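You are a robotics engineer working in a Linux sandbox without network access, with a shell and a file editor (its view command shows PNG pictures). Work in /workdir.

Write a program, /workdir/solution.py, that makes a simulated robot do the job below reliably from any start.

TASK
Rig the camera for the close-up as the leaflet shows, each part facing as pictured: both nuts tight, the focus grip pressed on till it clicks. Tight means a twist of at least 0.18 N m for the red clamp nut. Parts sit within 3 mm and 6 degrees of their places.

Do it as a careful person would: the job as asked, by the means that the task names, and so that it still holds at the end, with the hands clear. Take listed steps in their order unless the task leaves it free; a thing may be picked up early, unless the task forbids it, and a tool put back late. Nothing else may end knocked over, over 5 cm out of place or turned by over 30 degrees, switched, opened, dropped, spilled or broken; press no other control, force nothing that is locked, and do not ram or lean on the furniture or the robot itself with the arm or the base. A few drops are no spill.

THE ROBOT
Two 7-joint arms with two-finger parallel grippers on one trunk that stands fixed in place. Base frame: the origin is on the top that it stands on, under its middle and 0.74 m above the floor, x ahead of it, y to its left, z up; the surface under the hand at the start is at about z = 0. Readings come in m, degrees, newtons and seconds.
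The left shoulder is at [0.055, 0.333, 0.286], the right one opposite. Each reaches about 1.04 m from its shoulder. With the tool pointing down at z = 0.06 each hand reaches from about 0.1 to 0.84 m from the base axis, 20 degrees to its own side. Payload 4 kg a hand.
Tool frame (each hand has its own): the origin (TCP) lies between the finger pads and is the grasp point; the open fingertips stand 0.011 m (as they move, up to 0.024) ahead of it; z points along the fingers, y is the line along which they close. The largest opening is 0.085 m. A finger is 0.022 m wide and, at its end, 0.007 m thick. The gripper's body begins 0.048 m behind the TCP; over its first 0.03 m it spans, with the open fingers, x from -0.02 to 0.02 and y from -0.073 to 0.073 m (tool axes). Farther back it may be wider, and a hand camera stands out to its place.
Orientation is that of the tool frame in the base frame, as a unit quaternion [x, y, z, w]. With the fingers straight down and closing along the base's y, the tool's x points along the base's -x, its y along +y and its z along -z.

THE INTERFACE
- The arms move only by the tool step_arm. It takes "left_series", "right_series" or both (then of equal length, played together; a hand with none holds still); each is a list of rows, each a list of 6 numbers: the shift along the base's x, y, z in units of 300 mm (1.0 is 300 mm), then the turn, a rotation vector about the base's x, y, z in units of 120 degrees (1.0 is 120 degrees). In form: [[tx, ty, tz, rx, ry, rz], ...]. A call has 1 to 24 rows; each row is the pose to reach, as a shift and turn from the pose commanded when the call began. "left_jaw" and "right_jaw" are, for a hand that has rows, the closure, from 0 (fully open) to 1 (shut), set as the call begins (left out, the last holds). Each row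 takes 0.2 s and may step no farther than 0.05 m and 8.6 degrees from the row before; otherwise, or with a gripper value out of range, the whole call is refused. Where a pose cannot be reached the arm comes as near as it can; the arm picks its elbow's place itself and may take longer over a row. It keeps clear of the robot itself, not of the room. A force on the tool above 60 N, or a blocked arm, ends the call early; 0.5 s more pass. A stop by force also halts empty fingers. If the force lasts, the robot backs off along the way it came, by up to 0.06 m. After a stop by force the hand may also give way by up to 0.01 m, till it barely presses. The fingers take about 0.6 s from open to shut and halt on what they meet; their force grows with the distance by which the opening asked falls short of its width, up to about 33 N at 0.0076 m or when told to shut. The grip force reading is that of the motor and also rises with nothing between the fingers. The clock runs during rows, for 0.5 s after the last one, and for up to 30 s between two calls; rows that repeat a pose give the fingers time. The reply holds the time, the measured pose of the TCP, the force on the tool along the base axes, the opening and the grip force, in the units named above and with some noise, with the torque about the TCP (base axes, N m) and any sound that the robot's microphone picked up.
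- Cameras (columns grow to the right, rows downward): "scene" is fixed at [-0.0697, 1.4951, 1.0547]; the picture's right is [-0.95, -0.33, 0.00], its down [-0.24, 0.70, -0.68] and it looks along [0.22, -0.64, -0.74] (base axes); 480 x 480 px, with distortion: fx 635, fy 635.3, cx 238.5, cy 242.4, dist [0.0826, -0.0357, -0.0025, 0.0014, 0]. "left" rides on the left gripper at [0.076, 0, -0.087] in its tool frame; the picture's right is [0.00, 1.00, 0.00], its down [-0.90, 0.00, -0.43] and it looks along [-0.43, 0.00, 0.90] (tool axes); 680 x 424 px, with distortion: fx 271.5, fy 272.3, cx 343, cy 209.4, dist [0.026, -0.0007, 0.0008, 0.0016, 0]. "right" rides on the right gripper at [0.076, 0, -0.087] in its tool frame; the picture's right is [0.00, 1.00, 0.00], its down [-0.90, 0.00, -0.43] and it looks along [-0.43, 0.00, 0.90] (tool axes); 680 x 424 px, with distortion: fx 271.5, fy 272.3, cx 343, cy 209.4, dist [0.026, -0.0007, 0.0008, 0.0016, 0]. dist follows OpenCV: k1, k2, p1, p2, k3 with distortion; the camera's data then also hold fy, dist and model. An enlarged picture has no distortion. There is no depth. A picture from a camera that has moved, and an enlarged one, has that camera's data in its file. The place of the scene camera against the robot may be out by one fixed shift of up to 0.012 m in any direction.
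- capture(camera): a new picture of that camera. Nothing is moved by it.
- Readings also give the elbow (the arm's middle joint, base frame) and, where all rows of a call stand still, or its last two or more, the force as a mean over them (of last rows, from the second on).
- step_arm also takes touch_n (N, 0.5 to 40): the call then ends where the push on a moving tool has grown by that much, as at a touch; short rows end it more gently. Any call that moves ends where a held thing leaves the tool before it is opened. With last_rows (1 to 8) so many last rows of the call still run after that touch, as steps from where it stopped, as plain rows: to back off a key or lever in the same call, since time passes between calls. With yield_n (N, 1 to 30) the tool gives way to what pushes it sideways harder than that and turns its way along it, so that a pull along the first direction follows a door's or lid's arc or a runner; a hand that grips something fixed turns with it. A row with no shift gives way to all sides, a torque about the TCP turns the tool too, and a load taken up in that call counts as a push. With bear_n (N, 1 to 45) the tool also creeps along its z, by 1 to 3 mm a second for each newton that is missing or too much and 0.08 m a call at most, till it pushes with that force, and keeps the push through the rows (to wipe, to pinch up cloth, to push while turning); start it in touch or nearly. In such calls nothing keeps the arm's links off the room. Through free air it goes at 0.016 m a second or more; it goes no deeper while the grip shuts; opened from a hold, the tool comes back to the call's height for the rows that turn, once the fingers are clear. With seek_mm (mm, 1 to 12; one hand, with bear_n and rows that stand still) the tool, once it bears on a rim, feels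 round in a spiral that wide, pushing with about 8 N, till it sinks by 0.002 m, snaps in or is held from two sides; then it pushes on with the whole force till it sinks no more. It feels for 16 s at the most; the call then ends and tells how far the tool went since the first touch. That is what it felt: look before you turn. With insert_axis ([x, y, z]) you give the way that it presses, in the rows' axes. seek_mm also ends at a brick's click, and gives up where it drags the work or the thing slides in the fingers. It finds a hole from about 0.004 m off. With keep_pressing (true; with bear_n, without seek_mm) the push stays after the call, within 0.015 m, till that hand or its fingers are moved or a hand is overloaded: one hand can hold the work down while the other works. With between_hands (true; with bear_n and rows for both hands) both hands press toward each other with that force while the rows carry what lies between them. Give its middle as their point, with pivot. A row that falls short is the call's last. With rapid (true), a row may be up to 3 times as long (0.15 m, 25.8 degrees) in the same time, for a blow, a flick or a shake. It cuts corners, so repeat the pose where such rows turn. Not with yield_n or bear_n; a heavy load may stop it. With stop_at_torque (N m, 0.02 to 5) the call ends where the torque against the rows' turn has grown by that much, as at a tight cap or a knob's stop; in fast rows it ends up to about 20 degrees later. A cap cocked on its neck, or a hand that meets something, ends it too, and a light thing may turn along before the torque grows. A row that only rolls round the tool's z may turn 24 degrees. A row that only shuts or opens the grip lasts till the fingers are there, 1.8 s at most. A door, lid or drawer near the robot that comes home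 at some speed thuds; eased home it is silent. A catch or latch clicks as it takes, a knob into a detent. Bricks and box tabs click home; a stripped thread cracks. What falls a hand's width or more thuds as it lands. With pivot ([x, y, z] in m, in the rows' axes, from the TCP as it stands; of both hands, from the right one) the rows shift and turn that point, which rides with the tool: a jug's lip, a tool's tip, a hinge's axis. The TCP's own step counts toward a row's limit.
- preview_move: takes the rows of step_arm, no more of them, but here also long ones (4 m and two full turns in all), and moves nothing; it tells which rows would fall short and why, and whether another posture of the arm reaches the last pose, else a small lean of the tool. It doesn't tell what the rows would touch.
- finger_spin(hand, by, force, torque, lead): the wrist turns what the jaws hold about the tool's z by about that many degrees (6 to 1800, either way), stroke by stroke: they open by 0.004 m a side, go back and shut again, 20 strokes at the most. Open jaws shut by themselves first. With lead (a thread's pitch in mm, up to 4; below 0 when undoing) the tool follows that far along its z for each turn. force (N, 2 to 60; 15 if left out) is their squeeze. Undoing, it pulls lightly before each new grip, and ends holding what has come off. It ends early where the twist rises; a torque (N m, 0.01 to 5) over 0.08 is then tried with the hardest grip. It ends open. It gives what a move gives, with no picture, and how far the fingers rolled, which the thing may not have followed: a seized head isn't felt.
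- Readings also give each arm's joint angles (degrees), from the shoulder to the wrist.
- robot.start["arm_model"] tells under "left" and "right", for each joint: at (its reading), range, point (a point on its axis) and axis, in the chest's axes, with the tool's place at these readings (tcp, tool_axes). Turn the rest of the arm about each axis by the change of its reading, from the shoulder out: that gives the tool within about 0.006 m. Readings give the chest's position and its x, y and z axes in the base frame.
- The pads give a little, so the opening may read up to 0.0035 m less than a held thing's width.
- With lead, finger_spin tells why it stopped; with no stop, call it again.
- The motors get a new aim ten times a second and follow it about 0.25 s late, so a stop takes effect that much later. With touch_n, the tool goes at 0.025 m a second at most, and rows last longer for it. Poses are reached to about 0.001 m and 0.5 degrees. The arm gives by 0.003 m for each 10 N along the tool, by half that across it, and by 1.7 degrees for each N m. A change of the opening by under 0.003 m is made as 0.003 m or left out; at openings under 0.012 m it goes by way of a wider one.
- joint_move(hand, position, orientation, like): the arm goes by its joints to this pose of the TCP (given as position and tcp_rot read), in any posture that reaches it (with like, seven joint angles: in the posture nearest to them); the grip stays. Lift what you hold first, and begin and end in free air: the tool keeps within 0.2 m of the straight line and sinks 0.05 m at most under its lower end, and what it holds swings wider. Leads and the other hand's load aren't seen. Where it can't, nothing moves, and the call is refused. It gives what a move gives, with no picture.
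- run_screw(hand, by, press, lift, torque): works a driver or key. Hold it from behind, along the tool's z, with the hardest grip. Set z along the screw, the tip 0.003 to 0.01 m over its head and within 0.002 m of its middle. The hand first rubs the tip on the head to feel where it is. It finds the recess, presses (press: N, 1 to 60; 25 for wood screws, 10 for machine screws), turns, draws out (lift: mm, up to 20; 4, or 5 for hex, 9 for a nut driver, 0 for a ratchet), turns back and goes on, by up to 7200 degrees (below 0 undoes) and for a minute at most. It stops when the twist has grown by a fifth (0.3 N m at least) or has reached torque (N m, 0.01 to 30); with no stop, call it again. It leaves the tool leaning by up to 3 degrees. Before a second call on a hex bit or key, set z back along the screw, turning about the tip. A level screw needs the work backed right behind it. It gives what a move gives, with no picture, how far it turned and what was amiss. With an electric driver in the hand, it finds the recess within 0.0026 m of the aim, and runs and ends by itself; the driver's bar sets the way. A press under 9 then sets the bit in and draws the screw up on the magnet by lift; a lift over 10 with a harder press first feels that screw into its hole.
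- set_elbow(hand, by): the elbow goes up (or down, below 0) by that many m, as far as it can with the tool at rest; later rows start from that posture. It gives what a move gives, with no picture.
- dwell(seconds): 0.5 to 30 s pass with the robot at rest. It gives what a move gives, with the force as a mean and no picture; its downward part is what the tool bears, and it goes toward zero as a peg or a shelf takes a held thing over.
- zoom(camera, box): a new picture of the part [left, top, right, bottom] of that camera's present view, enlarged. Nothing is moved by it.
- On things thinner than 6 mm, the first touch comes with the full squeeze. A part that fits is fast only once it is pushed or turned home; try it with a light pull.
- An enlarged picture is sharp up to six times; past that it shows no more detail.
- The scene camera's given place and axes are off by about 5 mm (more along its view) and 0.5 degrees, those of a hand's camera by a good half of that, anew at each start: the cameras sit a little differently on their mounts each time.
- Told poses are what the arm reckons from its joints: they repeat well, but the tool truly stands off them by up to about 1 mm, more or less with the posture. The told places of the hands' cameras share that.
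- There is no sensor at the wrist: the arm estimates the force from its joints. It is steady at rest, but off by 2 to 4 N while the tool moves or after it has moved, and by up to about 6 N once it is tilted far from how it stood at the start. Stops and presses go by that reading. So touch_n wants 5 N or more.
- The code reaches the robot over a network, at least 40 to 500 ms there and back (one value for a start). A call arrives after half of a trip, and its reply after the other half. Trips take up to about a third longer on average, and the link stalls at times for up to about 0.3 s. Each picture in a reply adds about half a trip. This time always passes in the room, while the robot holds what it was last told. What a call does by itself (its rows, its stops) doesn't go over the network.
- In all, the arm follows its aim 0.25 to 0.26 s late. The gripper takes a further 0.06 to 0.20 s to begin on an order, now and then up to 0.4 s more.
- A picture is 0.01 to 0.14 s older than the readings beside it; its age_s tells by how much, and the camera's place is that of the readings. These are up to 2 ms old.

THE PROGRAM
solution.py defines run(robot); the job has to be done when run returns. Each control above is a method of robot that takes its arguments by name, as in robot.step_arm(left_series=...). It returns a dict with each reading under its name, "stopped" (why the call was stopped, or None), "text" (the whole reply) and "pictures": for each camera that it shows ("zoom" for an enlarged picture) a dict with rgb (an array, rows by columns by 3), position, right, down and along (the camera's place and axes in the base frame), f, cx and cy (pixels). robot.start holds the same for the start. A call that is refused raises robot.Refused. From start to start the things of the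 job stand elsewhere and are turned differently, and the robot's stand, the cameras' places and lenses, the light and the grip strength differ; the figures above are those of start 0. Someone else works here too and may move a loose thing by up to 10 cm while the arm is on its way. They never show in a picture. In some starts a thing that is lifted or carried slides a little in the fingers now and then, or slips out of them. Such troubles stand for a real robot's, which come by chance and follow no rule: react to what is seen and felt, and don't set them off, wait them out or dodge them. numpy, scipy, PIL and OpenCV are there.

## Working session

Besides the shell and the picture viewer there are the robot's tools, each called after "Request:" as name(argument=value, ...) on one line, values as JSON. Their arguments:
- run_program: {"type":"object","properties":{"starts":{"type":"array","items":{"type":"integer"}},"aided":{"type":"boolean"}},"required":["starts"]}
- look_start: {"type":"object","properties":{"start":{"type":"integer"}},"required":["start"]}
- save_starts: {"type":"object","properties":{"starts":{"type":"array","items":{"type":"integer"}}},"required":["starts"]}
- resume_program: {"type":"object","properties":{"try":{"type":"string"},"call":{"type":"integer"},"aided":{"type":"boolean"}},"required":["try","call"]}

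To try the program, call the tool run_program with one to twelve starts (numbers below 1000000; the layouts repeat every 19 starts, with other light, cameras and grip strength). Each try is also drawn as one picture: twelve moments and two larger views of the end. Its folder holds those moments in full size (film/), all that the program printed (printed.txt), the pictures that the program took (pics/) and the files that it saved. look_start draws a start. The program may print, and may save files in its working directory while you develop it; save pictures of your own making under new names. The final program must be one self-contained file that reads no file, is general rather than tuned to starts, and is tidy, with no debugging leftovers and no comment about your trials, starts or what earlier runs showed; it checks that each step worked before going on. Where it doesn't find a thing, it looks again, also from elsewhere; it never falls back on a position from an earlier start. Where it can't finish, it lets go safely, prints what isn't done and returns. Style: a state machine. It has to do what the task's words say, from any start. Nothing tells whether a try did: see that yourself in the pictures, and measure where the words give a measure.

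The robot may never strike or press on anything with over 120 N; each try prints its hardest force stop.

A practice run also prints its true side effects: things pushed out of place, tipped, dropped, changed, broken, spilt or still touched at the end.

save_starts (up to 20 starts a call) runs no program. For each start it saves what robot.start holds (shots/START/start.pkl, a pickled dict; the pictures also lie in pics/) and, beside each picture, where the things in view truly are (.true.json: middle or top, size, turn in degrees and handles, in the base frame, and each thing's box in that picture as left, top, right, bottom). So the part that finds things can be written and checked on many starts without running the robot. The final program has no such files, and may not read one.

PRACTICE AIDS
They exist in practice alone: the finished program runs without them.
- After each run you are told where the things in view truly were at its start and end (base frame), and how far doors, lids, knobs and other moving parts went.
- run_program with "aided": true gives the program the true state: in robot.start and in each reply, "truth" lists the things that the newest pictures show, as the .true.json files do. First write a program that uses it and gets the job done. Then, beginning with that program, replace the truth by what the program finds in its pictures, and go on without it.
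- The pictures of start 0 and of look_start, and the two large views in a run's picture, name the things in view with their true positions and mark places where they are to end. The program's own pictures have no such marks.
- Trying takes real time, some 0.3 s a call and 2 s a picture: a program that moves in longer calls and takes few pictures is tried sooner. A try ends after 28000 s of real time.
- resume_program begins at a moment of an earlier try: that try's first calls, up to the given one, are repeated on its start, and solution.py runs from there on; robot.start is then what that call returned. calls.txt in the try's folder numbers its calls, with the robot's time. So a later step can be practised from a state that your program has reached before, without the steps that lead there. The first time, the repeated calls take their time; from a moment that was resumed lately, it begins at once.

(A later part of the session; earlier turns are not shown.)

View /workdir/w/a.png

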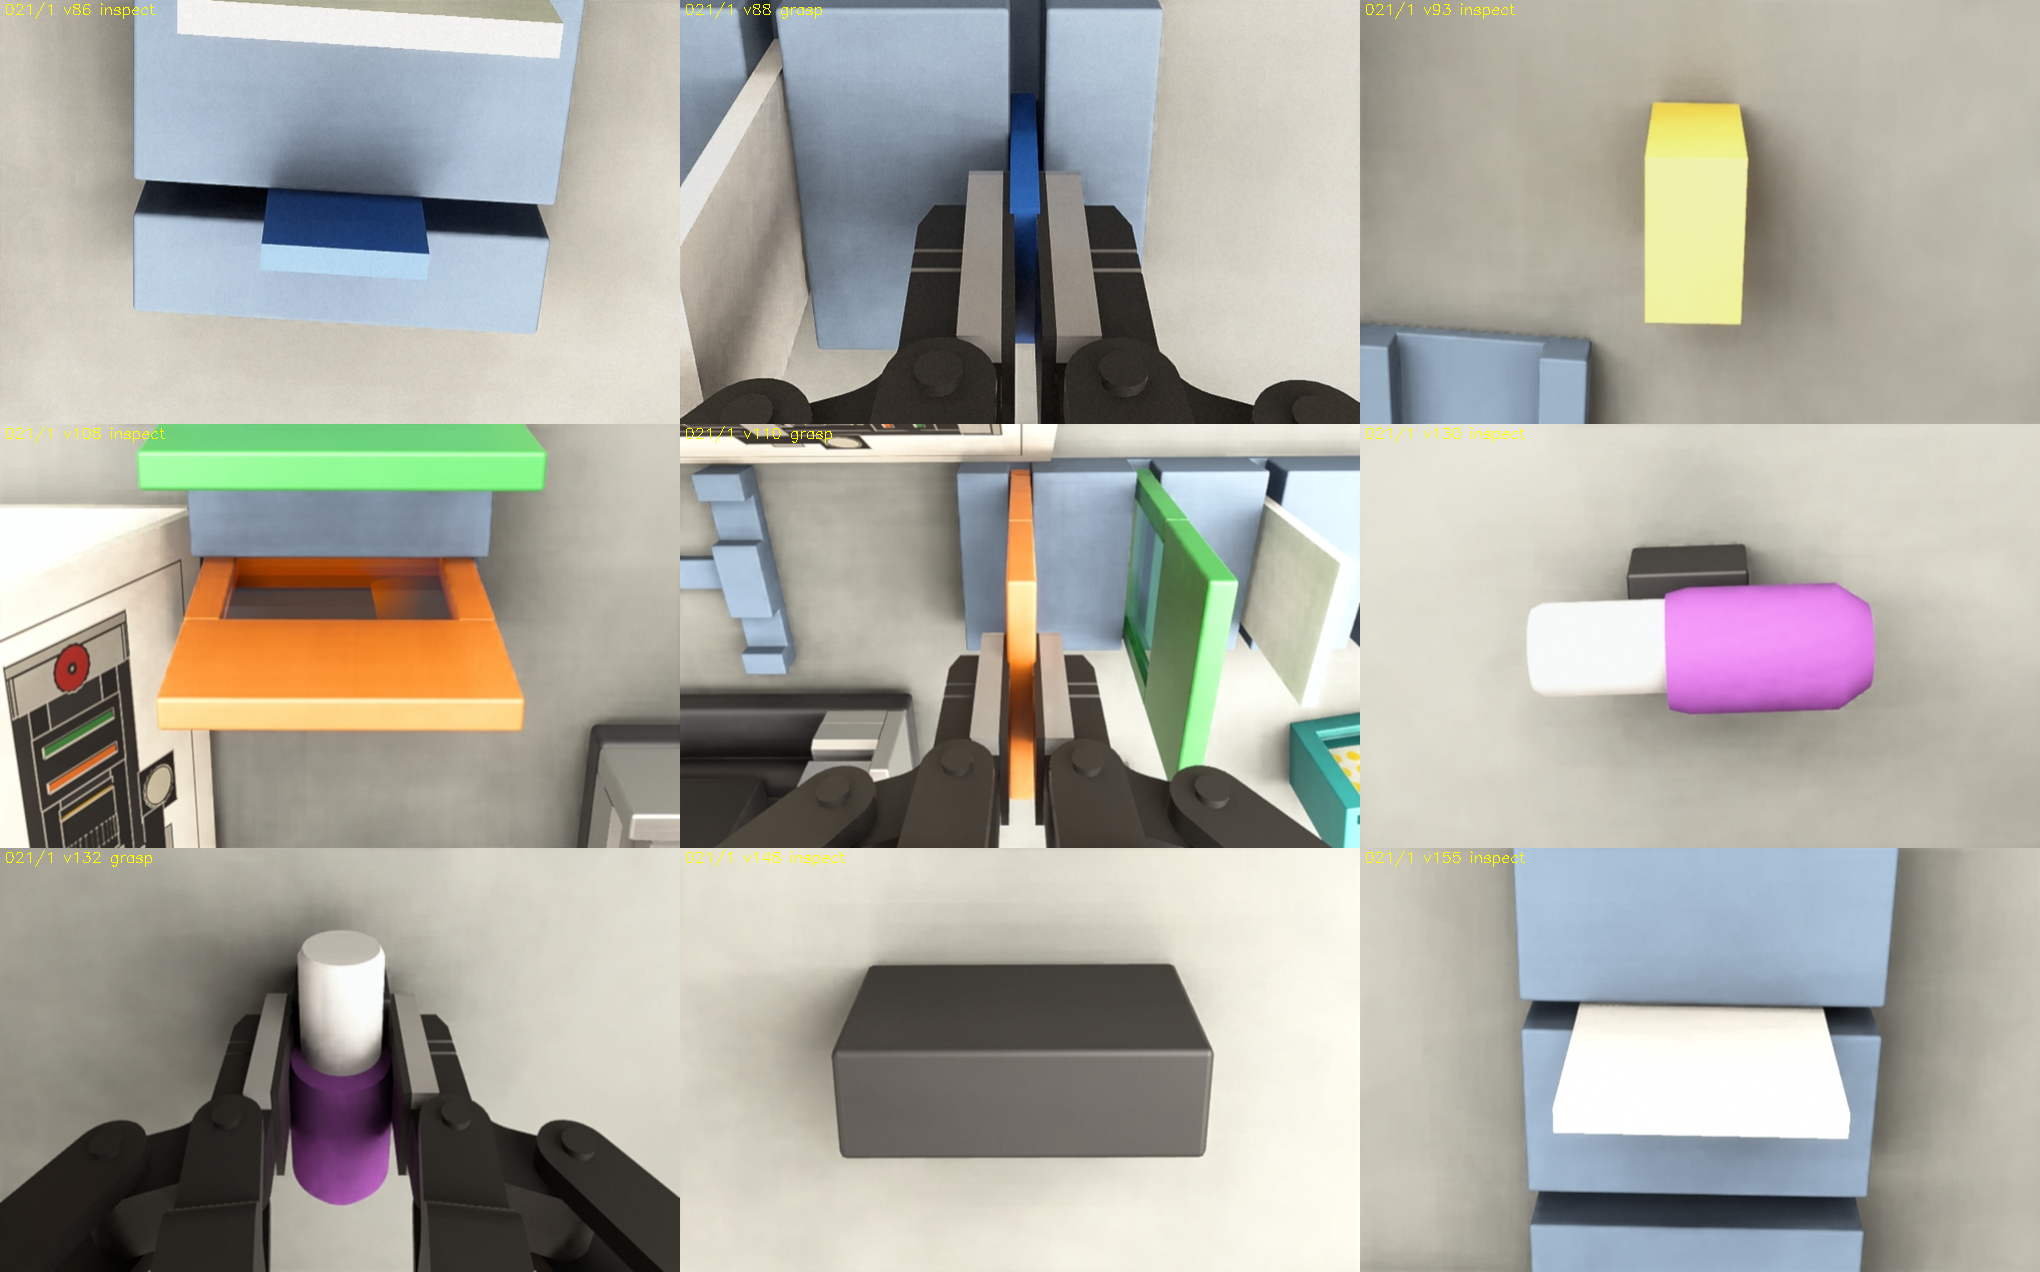

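```bash
cd /workdir; wc -l w/src/*.py; cat w/build.sh; cat w/src/10_geometry.py w/src/20_parts.py
```

```text
  211 w/src/10_geometry.py
  186 w/src/20_parts.py
  348 w/src/30_vision.py
  168 w/src/40_bench.py
  220 w/src/50_arm.py
  250 w/src/60_planner.py
  205 w/src/70_pilot.py
  304 w/src/80_job.py
 1892 total
#!/bin/bash
# usage: build.sh [extra files...]
cd /workdir
cat w/src/*.py "$@" > solution.py
python3 -c "import ast;ast.parse(open('solution.py').read())"
import math
from collections import Counter
from contextlib import suppress
from dataclasses import dataclass, replace
from functools import cached_property, lru_cache
from itertools import product

import cv2
import numpy as np
from scipy.spatial import cKDTree
from scipy.spatial.transform import Rotation

MM = 0.001
UP = np.array([0.0, 0.0, 1.0])
DARK, METAL, WHITE, RED, YELLOW, TEAL, PURPLE, GREEN, ORANGE, BLUE, SLATE, HOLE, CHROME, SCREEN = range(14)


# ---------------------------------------------------------------- poses and solids

def pose(x=0.0, y=0.0, z=0.0, yaw=0.0):
    """A 4 x 4 pose: a shift in metres and a turn about z in degrees."""
    c, s = math.cos(math.radians(yaw)), math.sin(math.radians(yaw))
    return np.array([[c, -s, 0, x], [s, c, 0, y], [0, 0, 1, z], [0, 0, 0, 1.0]])


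def shift(vector):
    return pose(*vector)


def turn(axis, degrees):
    result = np.eye(4)
    result[:3, :3] = Rotation.from_rotvec(np.asarray(axis, float) * degrees, degrees=True).as_matrix()
    return result


def inverse(frame):
    result = np.eye(4)
    result[:3, :3] = frame[:3, :3].T
    result[:3, 3] = -frame[:3, :3].T @ frame[:3, 3]
    return result


def apply(frame, points):
    return np.asarray(points) @ frame[:3, :3].T + frame[:3, 3]


def nudged(frame, step):
    """The frame shifted by step[:3] and turned about its own origin by the rotation vector step[3:]."""
    result = frame.copy()
    result[:3, :3] = Rotation.from_rotvec(step[3:6]).as_matrix() @ frame[:3, :3]
    result[:3, 3] += step[:3]
    return result


def difference(start, end):
    """The step with which `nudged` takes start to end."""
    spin = Rotation.from_matrix(end[:3, :3] @ start[:3, :3].T).as_rotvec()
    return np.r_[end[:3, 3] - start[:3, 3], spin]


def apart(first, second):
    """Distance (m) and angle (degrees) between two poses."""
    step = difference(first, second)
    return np.linalg.norm(step[:3]), math.degrees(np.linalg.norm(step[3:]))


def yaw_of(frame):
    return math.degrees(math.atan2(frame[1, 0], frame[0, 0]))


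def wrap(degrees):
    return (degrees + 180.0) % 360.0 - 180.0


def unit(vectors):
    return vectors / np.maximum(np.linalg.norm(vectors, axis=-1, keepdims=True), 1e-12)


def box(x, y, z, tint, taper=(0, 0)):
    """A convex solid as two rings of corners (mm); the taper narrows the top."""
    def ring(height, dx, dy):
        x0, x1, y0, y1 = x[0] + dx, x[1] - dx, y[0] + dy, y[1] - dy
        return [(x0, y0, height), (x1, y0, height), (x1, y1, height), (x0, y1, height)]
    return np.array(ring(z[0], 0, 0), float), np.array(ring(z[1], *taper), float), tint


def drum(axis, middle, radius, span, tint, end_radius=None, sides=24):
    """A cylinder or cone along x (axis 0) or z (axis 2); middle holds the two other coordinates."""
    angles = np.arange(sides) * 2 * math.pi / sides

    def ring(r, at):
        a, b, c = middle[0] + r * np.cos(angles), middle[1] + r * np.sin(angles), np.full(sides, float(at))
        return np.stack([c, a, b] if axis == 0 else [a, b, c], axis=1)
    return ring(radius, span[0]), ring(end_radius or radius, span[1]), tint


def both(half):
    return (-half, half)


class Shape:
    """A rigid thing made of convex solids, in its own frame; its edges are rounded by `fillet` mm."""

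    def __init__(self, solids, fillet=0.0):
        self.fillet = fillet * MM
        self.rings = [(low * MM, high * MM) for low, high, _ in solids]
        normals, offsets, tints, starts, edges, bounds = [], [], [], [], [], []
        for low, high, tint in solids:
            low, high, n, first = low * MM, high * MM, len(low), len(normals)
            corners = np.vstack([low, high])
            faces = [np.array([low[i], low[(i + 1) % n], high[(i + 1) % n], high[i]]) for i in range(n)]
            for face in faces + [low, high]:
                spokes = face - face.mean(0)
                normal = unit(np.cross(spokes, np.roll(spokes, -1, 0)).sum(0) * 1e12)
                normal *= np.sign(normal @ (face.mean(0) - corners.mean(0)))
                normals.append(normal)
                offsets.append(normal @ face.mean(0))
                tints.append(tint)
            for i in range(n):
                j = (i + 1) % n
                edges.append((low[i], high[i], first + (i - 1) % n, first + i, n > 8))
                edges.append((low[i], low[j], first + i, first + n, False))
                edges.append((high[i], high[j], first + i, first + n + 1, False))
            starts.append(first)
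            bounds.append((corners.min(0), corners.max(0)))
        self.normals, self.offsets, self.tints = np.array(normals), np.array(offsets), np.array(tints)
        self.starts, self.bounds = np.array(starts), np.array(bounds)
        self.tails, self.heads, self.left, self.right, self.smooth = (np.array(v) for v in zip(*edges))
        self.low, self.high = self.bounds[:, 0].min(0), self.bounds[:, 1].max(0)
        self.middle = (self.low + self.high) / 2
        self.radius = np.linalg.norm(self.high - self.low) / 2
        self.corners = np.stack(np.meshgrid(*zip(self.low, self.high)), -1).reshape(-1, 3)

    def distance(self, points):
        """A lower bound on each point's distance from the shape, below zero inside it."""
        return np.maximum.reduceat(points @ self.normals.T - self.offsets, self.starts, axis=1).min(1)

    def skin(self, spacing):
        """Points spread over the surface of the solids."""
        points = []
        for low, high in self.rings:
            ring = np.hstack([low, high])
            lengths = np.r_[0, np.cumsum(np.linalg.norm(np.roll(low, -1, 0) - low, axis=1))]
            marks = np.arange(0, lengths[-1], spacing)
            if len(low) <= 8:
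                marks = np.r_[marks, lengths[:-1]]
            ring = np.stack([np.interp(marks, lengths, np.r_[column, column[0]]) for column in ring.T], 1)
            rows = int(np.linalg.norm(high - low, axis=1).max() / spacing) + 2
            points += [ring[:, :3] + (ring[:, 3:] - ring[:, :3]) * t for t in np.linspace(0, 1, rows)]
            for cap in (ring[:, :3], ring[:, 3:]):
                rows = int(np.linalg.norm(cap - cap.mean(0), axis=1).min() / spacing) + 1
                points += [cap.mean(0) + (cap - cap.mean(0)) * t for t in np.arange(rows) / rows]
        points = np.vstack(points)
        return points[np.unique(np.round(points / spacing * 2), axis=0, return_index=True)[1]]

    @cached_property
    def probe(self):
        """Points spread over the faces, away from the edges, for checking colours."""
        random, points = np.random.default_rng(0), []
        for low, high in self.rings:
            after, later = np.roll(low, -1, 0), np.roll(high, -1, 0)
            hubs = [np.tile(ring.mean(0), (len(low), 1)) for ring in (low, high)]
            for a, b, c in ((low, after, high), (after, later, high), (hubs[0], low, after), (hubs[1], high, later)):
                areas = np.linalg.norm(np.cross(b - a, c - a), axis=1) * 90 / self.radius ** 2
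                index = np.repeat(np.arange(len(a)), (areas + random.random(len(a))).astype(int))
                mix = random.dirichlet((1.5, 1.5, 1.5), len(index))
                points.append(a[index] * mix[:, :1] + b[index] * mix[:, 1:2] + c[index] * mix[:, 2:])
        return np.vstack(points)

    def cast(self, eye, rays):
        """For unit rays from the eye: the distance to the first hit (inf if none) and the face hit."""
        depth, face = np.full(len(rays), np.inf), np.zeros(len(rays), int)
        near = np.linalg.norm(np.cross(rays, self.middle - eye), axis=1) < self.radius + MM
        if near.any():
            slope = rays[near] @ self.normals.T
            reach = (self.offsets - self.normals @ eye) / np.where(np.abs(slope) < 1e-9, 1e-9, slope)
            entering = np.where(slope <= -1e-9, reach, -np.inf)
            enter = np.maximum.reduceat(entering, self.starts, axis=1)
            leave = np.minimum.reduceat(np.where(slope > -1e-9, reach, np.inf), self.starts, axis=1)
            enter[(enter > leave) | (enter < 0)] = np.inf
            solid = enter.argmin(1)
            depth[near] = enter.min(1)
            own = np.searchsorted(self.starts, np.arange(len(self.normals)), 'right') - 1 == solid[:, None]
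            face[near] = np.where(own, entering, -np.inf).argmax(1)
        return depth, face

    def outline(self, eye, spacing):
        """Points on the edges that can be seen from the eye, with their directions."""
        facing = self.normals @ eye > self.offsets
        a, b = facing[self.left], facing[self.right]
        chosen = np.flatnonzero(np.where(self.smooth, a != b, a | b) & (self.tints[self.left] < CHROME))
        lengths = np.linalg.norm(self.heads - self.tails, axis=1)[chosen]
        marks = np.arange(spacing / 2, lengths.sum(), spacing)
        index = np.searchsorted(np.cumsum(lengths), marks)
        share = 1 - (np.cumsum(lengths)[index] - marks) / lengths[index]
        edge = chosen[index]
        along = self.heads[edge] - self.tails[edge]
        points = self.tails[edge] + along * share[:, None]
        rays, distance = unit(points - eye), np.linalg.norm(points - eye, axis=1)
        aside = unit(np.cross(along, rays)) * 0.15 * MM
        depth, face = self.cast(eye, np.vstack([rays, unit(points + aside - eye), unit(points - aside - eye)]))
        (own, one, two), (_, face1, face2) = np.minimum(depth, 9).reshape(3, -1), face.reshape(3, -1)
        seam = ((np.abs(one - two) < 2 * MM) & (self.tints[face1] == self.tints[face2])
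                & ((self.normals[face1] * self.normals[face2]).sum(1) > 0.95))
        keep = (own > distance - 0.3 * MM) & ~seam
        left, right = self.normals[self.left[edge]], self.normals[self.right[edge]]
        outward = np.where((a != b)[edge, None], unit(aside), unit(left + right))
        outward *= np.sign((outward * (left + right)).sum(1))[:, None]
        inset = np.maximum((outward * (left + right)).sum(1) - 1, 0) * (np.abs((left * right).sum(1)) < 0.1)
        inset *= self.tints[self.left[edge]] != HOLE
        return (points - outward * (inset * self.fillet)[:, None])[keep], unit(along[keep])


# ---------------------------------------------------------------- the kit (all sizes in mm)
# The sled's x runs from the camera toward the hood; its focus block is on the -y side.

def span(sign, a, b):
    return sorted((sign * a, sign * b))


def tenon(x, y, z):
    return [box(x, y, (z[0], z[1] - 2), METAL), box(x, y, (z[1] - 2, z[1]), METAL, (1.2, 1.2))]


def opening(x, y, top):
    return box(x, y, (top - 1, top + 0.05), HOLE)


def pin(middle, radius, z):
    return [drum(2, middle, radius, (z[0], z[1] - 1), METAL, sides=12),
            drum(2, middle, radius, (z[1] - 1, z[1]), METAL, radius - 1, sides=12)]


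def sled_shape():
    solids = [box(both(154.5), both(50), (0, 15), DARK), box((1, 39), (-85.7, -49), (0, 29.7), DARK),
              *pin((20, -68), 4.1, (29.7, 42.3)), box((26, 40.2), both(12), (15, 53.4), METAL),
              box((62, 98.2), both(19), (15, 37.8), METAL), *tenon((71.9, 88.2), both(12.1), (37.8, 47.2)),
              box((-83.1, -17), both(19), (15, 39.8), METAL), *tenon((-70.2, -29.8), both(8.1), (39.8, 52.3))]
    for end in (-1, 1):
        saddle = span(end, 123, 147.3)
        solids += [box(span(end, 147.3, 154.2), both(50), (15, 45.9), METAL), box(saddle, both(50), (15, 22.3), METAL),
                   *pin((end * STUD, 0), 3, (34.2, 64.2))]
        for y in (both(22), (38, 50), (-50, -38)):
            solids += [box(saddle, y, (22.3, 31.2), METAL), box(saddle, y, (31.2, 34.2), METAL, (0, 1.9))]
    return Shape(solids, 0.7)


def camera_shape():
    solids = [box(both(35), both(29), (0, 71.8), DARK), opening((-31.1, -8.9), both(19.1), 71.8),
              opening((-3.2, 2.1), both(12.6), 71.8), *tenon((14.9, 27.1), both(12.1), (71.8, 81)),
              box((35, 46.1), both(29.1), (4, 9), METAL), box((-28, 8), (-29.05, -28), (45, 65), SCREEN)]
    for side in (-1, 1):
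        solids += [box((35, 46.1), span(side, 25.6, 29.1), (9, 50), METAL),
                   box((39.8, 46.1), span(side, 19.6, 25.6), (9, 50), METAL)]
    return Shape(solids, 0.9)


def floodlight_shape():
    solids = [box(both(14), both(27), (0, 46), TEAL), box((14, 22.8), both(27), (0, 7), TEAL)]
    for side in (-1, 1):
        solids += [box((14, 22.8), span(side, 22.6, 27), (7, 46), TEAL),
                   box((19.2, 22.8), span(side, 19, 22.6), (7, 46), TEAL)]
    return Shape(solids, 0.7)


def lens_shape():
    rings = [(25, -31.1, -28, METAL), (19.1, -28, -20, CHROME), (24, -20, 24, DARK), (24, 24, 27.2, YELLOW),
             (24, 27.2, 32, DARK)]
    return Shape([drum(0, (0, 0), radius, (a, b), tint, sides=32) for radius, a, b, tint in rings])


def card_rack_shape():
    cuts = (-80, -63.6, -56.4, -23.6, -16.4, 17.2, 22.8, 57.2, 62.8, 80)
    return Shape([box(both(80), both(33), (0, 4), SLATE)]
                 + [box(cuts[i:i + 2], both(33), (4, 19.7), SLATE) for i in range(0, 10, 2)], 0.3)


def sloped(foot, top, half, height, tint):
    """A solid whose extent in x changes from foot to top."""
    return box(foot, both(half), (0, 0), tint)[0], box(top, both(half), (height, height), tint)[0], tint


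def trunk_shape():
    pole = drum(2, (0, 0), 19, (110, 0), DARK, sides=8)[0], drum(2, (-170, 0), 24, (800, 0), DARK, sides=8)[0], DARK
    return Shape([drum(2, (0, 0), 46, (0, 55), DARK, sides=12), drum(2, (0, 0), 36, (55, 92), DARK, sides=12),
                  box((-110, 73), both(27), (92, 122), DARK), pole])


def plain(x, y, height, tint, fillet, *extras):
    return Shape([box(both(x / 2), both(y / 2), (0, height), tint), *extras], fillet)


STUD = 134.7
SHAPES = {
    'sled': sled_shape(),
    'rod': Shape([drum(0, (0, 0), 7.4, both(146), DARK)]),
    'clamp': plain(24, 90, 12, METAL, 0.3, drum(2, (0, 0), 3.7, (11, 12.05), HOLE, sides=16)),
    'nut': Shape([drum(2, (0, 0), 8, (0, 5), CHROME, sides=12), drum(2, (0, 0), 14.3, (5, 18.2), RED),
                  drum(2, (0, 0), 3.2, (17, 18.25), HOLE, sides=16)], 0.5),
    'grip': Shape([drum(2, (0, 0), 15.6, (0, 20.4), WHITE)]),
    'camera': camera_shape(),
    'lens': lens_shape(),
    'cartridge': plain(4.1, 24, 36, BLUE, 0.1),
    'battery': plain(21, 37, 50, YELLOW, 0.3),
    'hood': plain(48, 76, 78, DARK, 1.0, *(opening(span(s, 8.3, 15.7), both(31), 78) for s in (-1, 1))),
    'green': plain(6, 60, 85, GREEN, 0.5),
    'orange': plain(6, 60, 85, ORANGE, 0.5),
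    'bar': plain(26, 156, 14, METAL, 0.4, *(solid for y in (-60, 0, 60)
                                            for solid in tenon(both(5), (y - 5, y + 5), (14, 25.2)))),
    'floodlight': floodlight_shape(),
    'microphone': Shape([box(both(12.1), both(12.1), (0, 18), DARK), drum(0, (0, 29), 9, (-30, -4.3), CHROME),
                         drum(0, (0, 29), 12, (-4.3, 28.5), PURPLE), drum(0, (0, 29), 12, (28.5, 34), PURPLE, 8)], 1.3),
    'monitor': plain(68, 22, 52, DARK, 1.6, box(both(30), (-11.05, -10), (5, 47), SCREEN)),
    'diffuser': plain(4.2, 44, 60, WHITE, 0.1),
    'card rack': card_rack_shape(),
    'rod rack': Shape([box(span(end, 92, 108.2), both(40.3), (0, 11.6), SLATE) for end in (-1, 1)]
                      + [box(both(92), both(5.9), (0, 4.2), SLATE)], 0.3),
    'leaflet': Shape([sloped((0, 3), (149, 152), 210, 262, WHITE)]),
    'leaflet stand': Shape([sloped((0, 193), (149, 155), 211, 264, WHITE)]),
    'trunk': trunk_shape(),
    'column': Shape([drum(2, (0, 0), 48, (0, 190), WHITE, sides=16), drum(2, (0, 0), 62, (190, 340), WHITE, sides=16)]),
}


@dataclass(frozen=True)
class Hold:
    """A way to grip a part: closing along its y (across 0) or its x (across 90), with sizes in mm."""
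    across: float
    width: float
    tips: float
    spot: tuple = (0, 0)
    cost: float = 0.0


@dataclass(frozen=True)
class Kind:
    """How a part is told apart and handled; heights are in mm.

    period: its look repeats every so many degrees about z (0 for a round one)
    proof: the least score that counts as having found it
    rest: its origin's height where it lies ready
    guide: how far above its seat the guides begin
    drop: how far above its seat it is let go
    pitch: how far the hand may lean while fitting it
    """
    period: int
    proof: float
    holds: tuple = ()
    rest: float = 0.0
    guide: float = 0.0
    drop: float = 0.0
    pitch: float = 36.0


def card(thickness, width, height, exposed, guide, proof):
    holds = (Hold(90, thickness, height - exposed), Hold(0, width, height - exposed, cost=6))
    return Kind(180, proof, holds, rest=4, guide=guide)


KINDS = {
    'sled': Kind(360, 0.33),
    'card rack': Kind(180, 0.3),
    'rod rack': Kind(180, 0.33),
    'rod': Kind(180, 0.5, (Hold(0, 14.8, -4.5, (-2, 0)),), rest=13.6, guide=24, pitch=24),
    'camera': Kind(360, 0.35, (Hold(0, 58, 42, (-1, 0)), Hold(0, 58, 56, (-1, 0), 0.6), Hold(90, 70, 56, cost=2)), guide=13),
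    'hood': Kind(180, 0.45, (Hold(90, 48, 65), Hold(0, 76, 52, cost=0.4), Hold(90, 48, 45, cost=0.1)), guide=10),
    'lens': Kind(360, 0.35, (Hold(0, 48, -9, (2, 0)),), rest=24.7, guide=60),
    'bar': Kind(180, 0.35, (Hold(90, 26, 3, (0, 27)), Hold(90, 26, 3, (0, -27))), guide=10, pitch=24),
    'floodlight': Kind(360, 0.3, (Hold(0, 54, 22, (1, 0)), Hold(90, 36.8, 26, (4.4, 0), 2)), guide=12, drop=0.7),
    'battery': Kind(180, 0.4, (Hold(0, 37, 35), Hold(90, 21, 30, cost=1)), guide=31),
    'microphone': Kind(360, 0.38, (Hold(0, 24, 9),), guide=12, drop=0.4),
    'monitor': Kind(360, 0.45, (Hold(0, 22, 28), Hold(90, 68, 28, cost=0.6)), guide=12, drop=0.7),
    'clamp': Kind(180, 0.42, (Hold(90, 24, 2), *(Hold(90, 24, 4.5, (0, y), 0.1 + abs(y) / 16) for y in (0, 32, -32))),
                  guide=27, drop=5.8, pitch=0),
    'grip': Kind(0, 0.42, (Hold(0, 31, 5),), guide=13, pitch=0),
    'nut': Kind(0, 0.4, (Hold(0, 28.6, 6.5),), guide=15, pitch=0),
    'green': card(6, 60, 85, 16, 66, 0.3),
    'orange': card(6, 60, 85, 16, 66, 0.33),
    'cartridge': card(4.1, 24, 36, 15, 17, 0.23),
    'diffuser': card(4.2, 44, 60, 16, 40, 0.26),
}
CARDS = ('green', 'orange', 'cartridge', 'diffuser')

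# The leaflet's steps in their order: the part, what it sits on, and where in that thing's frame.
LEAFLET = [
    ('rod', 'sled', (0, 30, 29.8)), ('rod', 'sled', (0, -30, 29.8)),
    ('clamp', 'sled', (-134.5, 0, 37.3)), ('clamp', 'sled', (134.5, 0, 37.3)),
    ('nut', 'sled', (-STUD, 0, 49.3)), ('nut', 'sled', (STUD, 0, 49.3)), ('grip', 'sled', (20, -68, 30)),
    ('camera', 'sled', (-50, 0, 39.8)),
    ('lens', 'camera', (66.9, 0, 37.6)),
    ('cartridge', 'camera', (-0.55, 0, 55.8)), ('battery', 'camera', (-20, 0, 41.8)),
    ('hood', 'sled', (80, 0, 37.8)),
    ('orange', 'hood', (-12, 0, 13)), ('green', 'hood', (12, 0, 13)),
    ('bar', 'camera', (21, 0, 71.8)),
    ('microphone', 'bar', (0, 0, 14)), ('floodlight', 'bar', (0, 60, 14)), ('monitor', 'bar', (0, -60, 14)),
    ('diffuser', 'floodlight', (16.6, 0, 7)),
]
```

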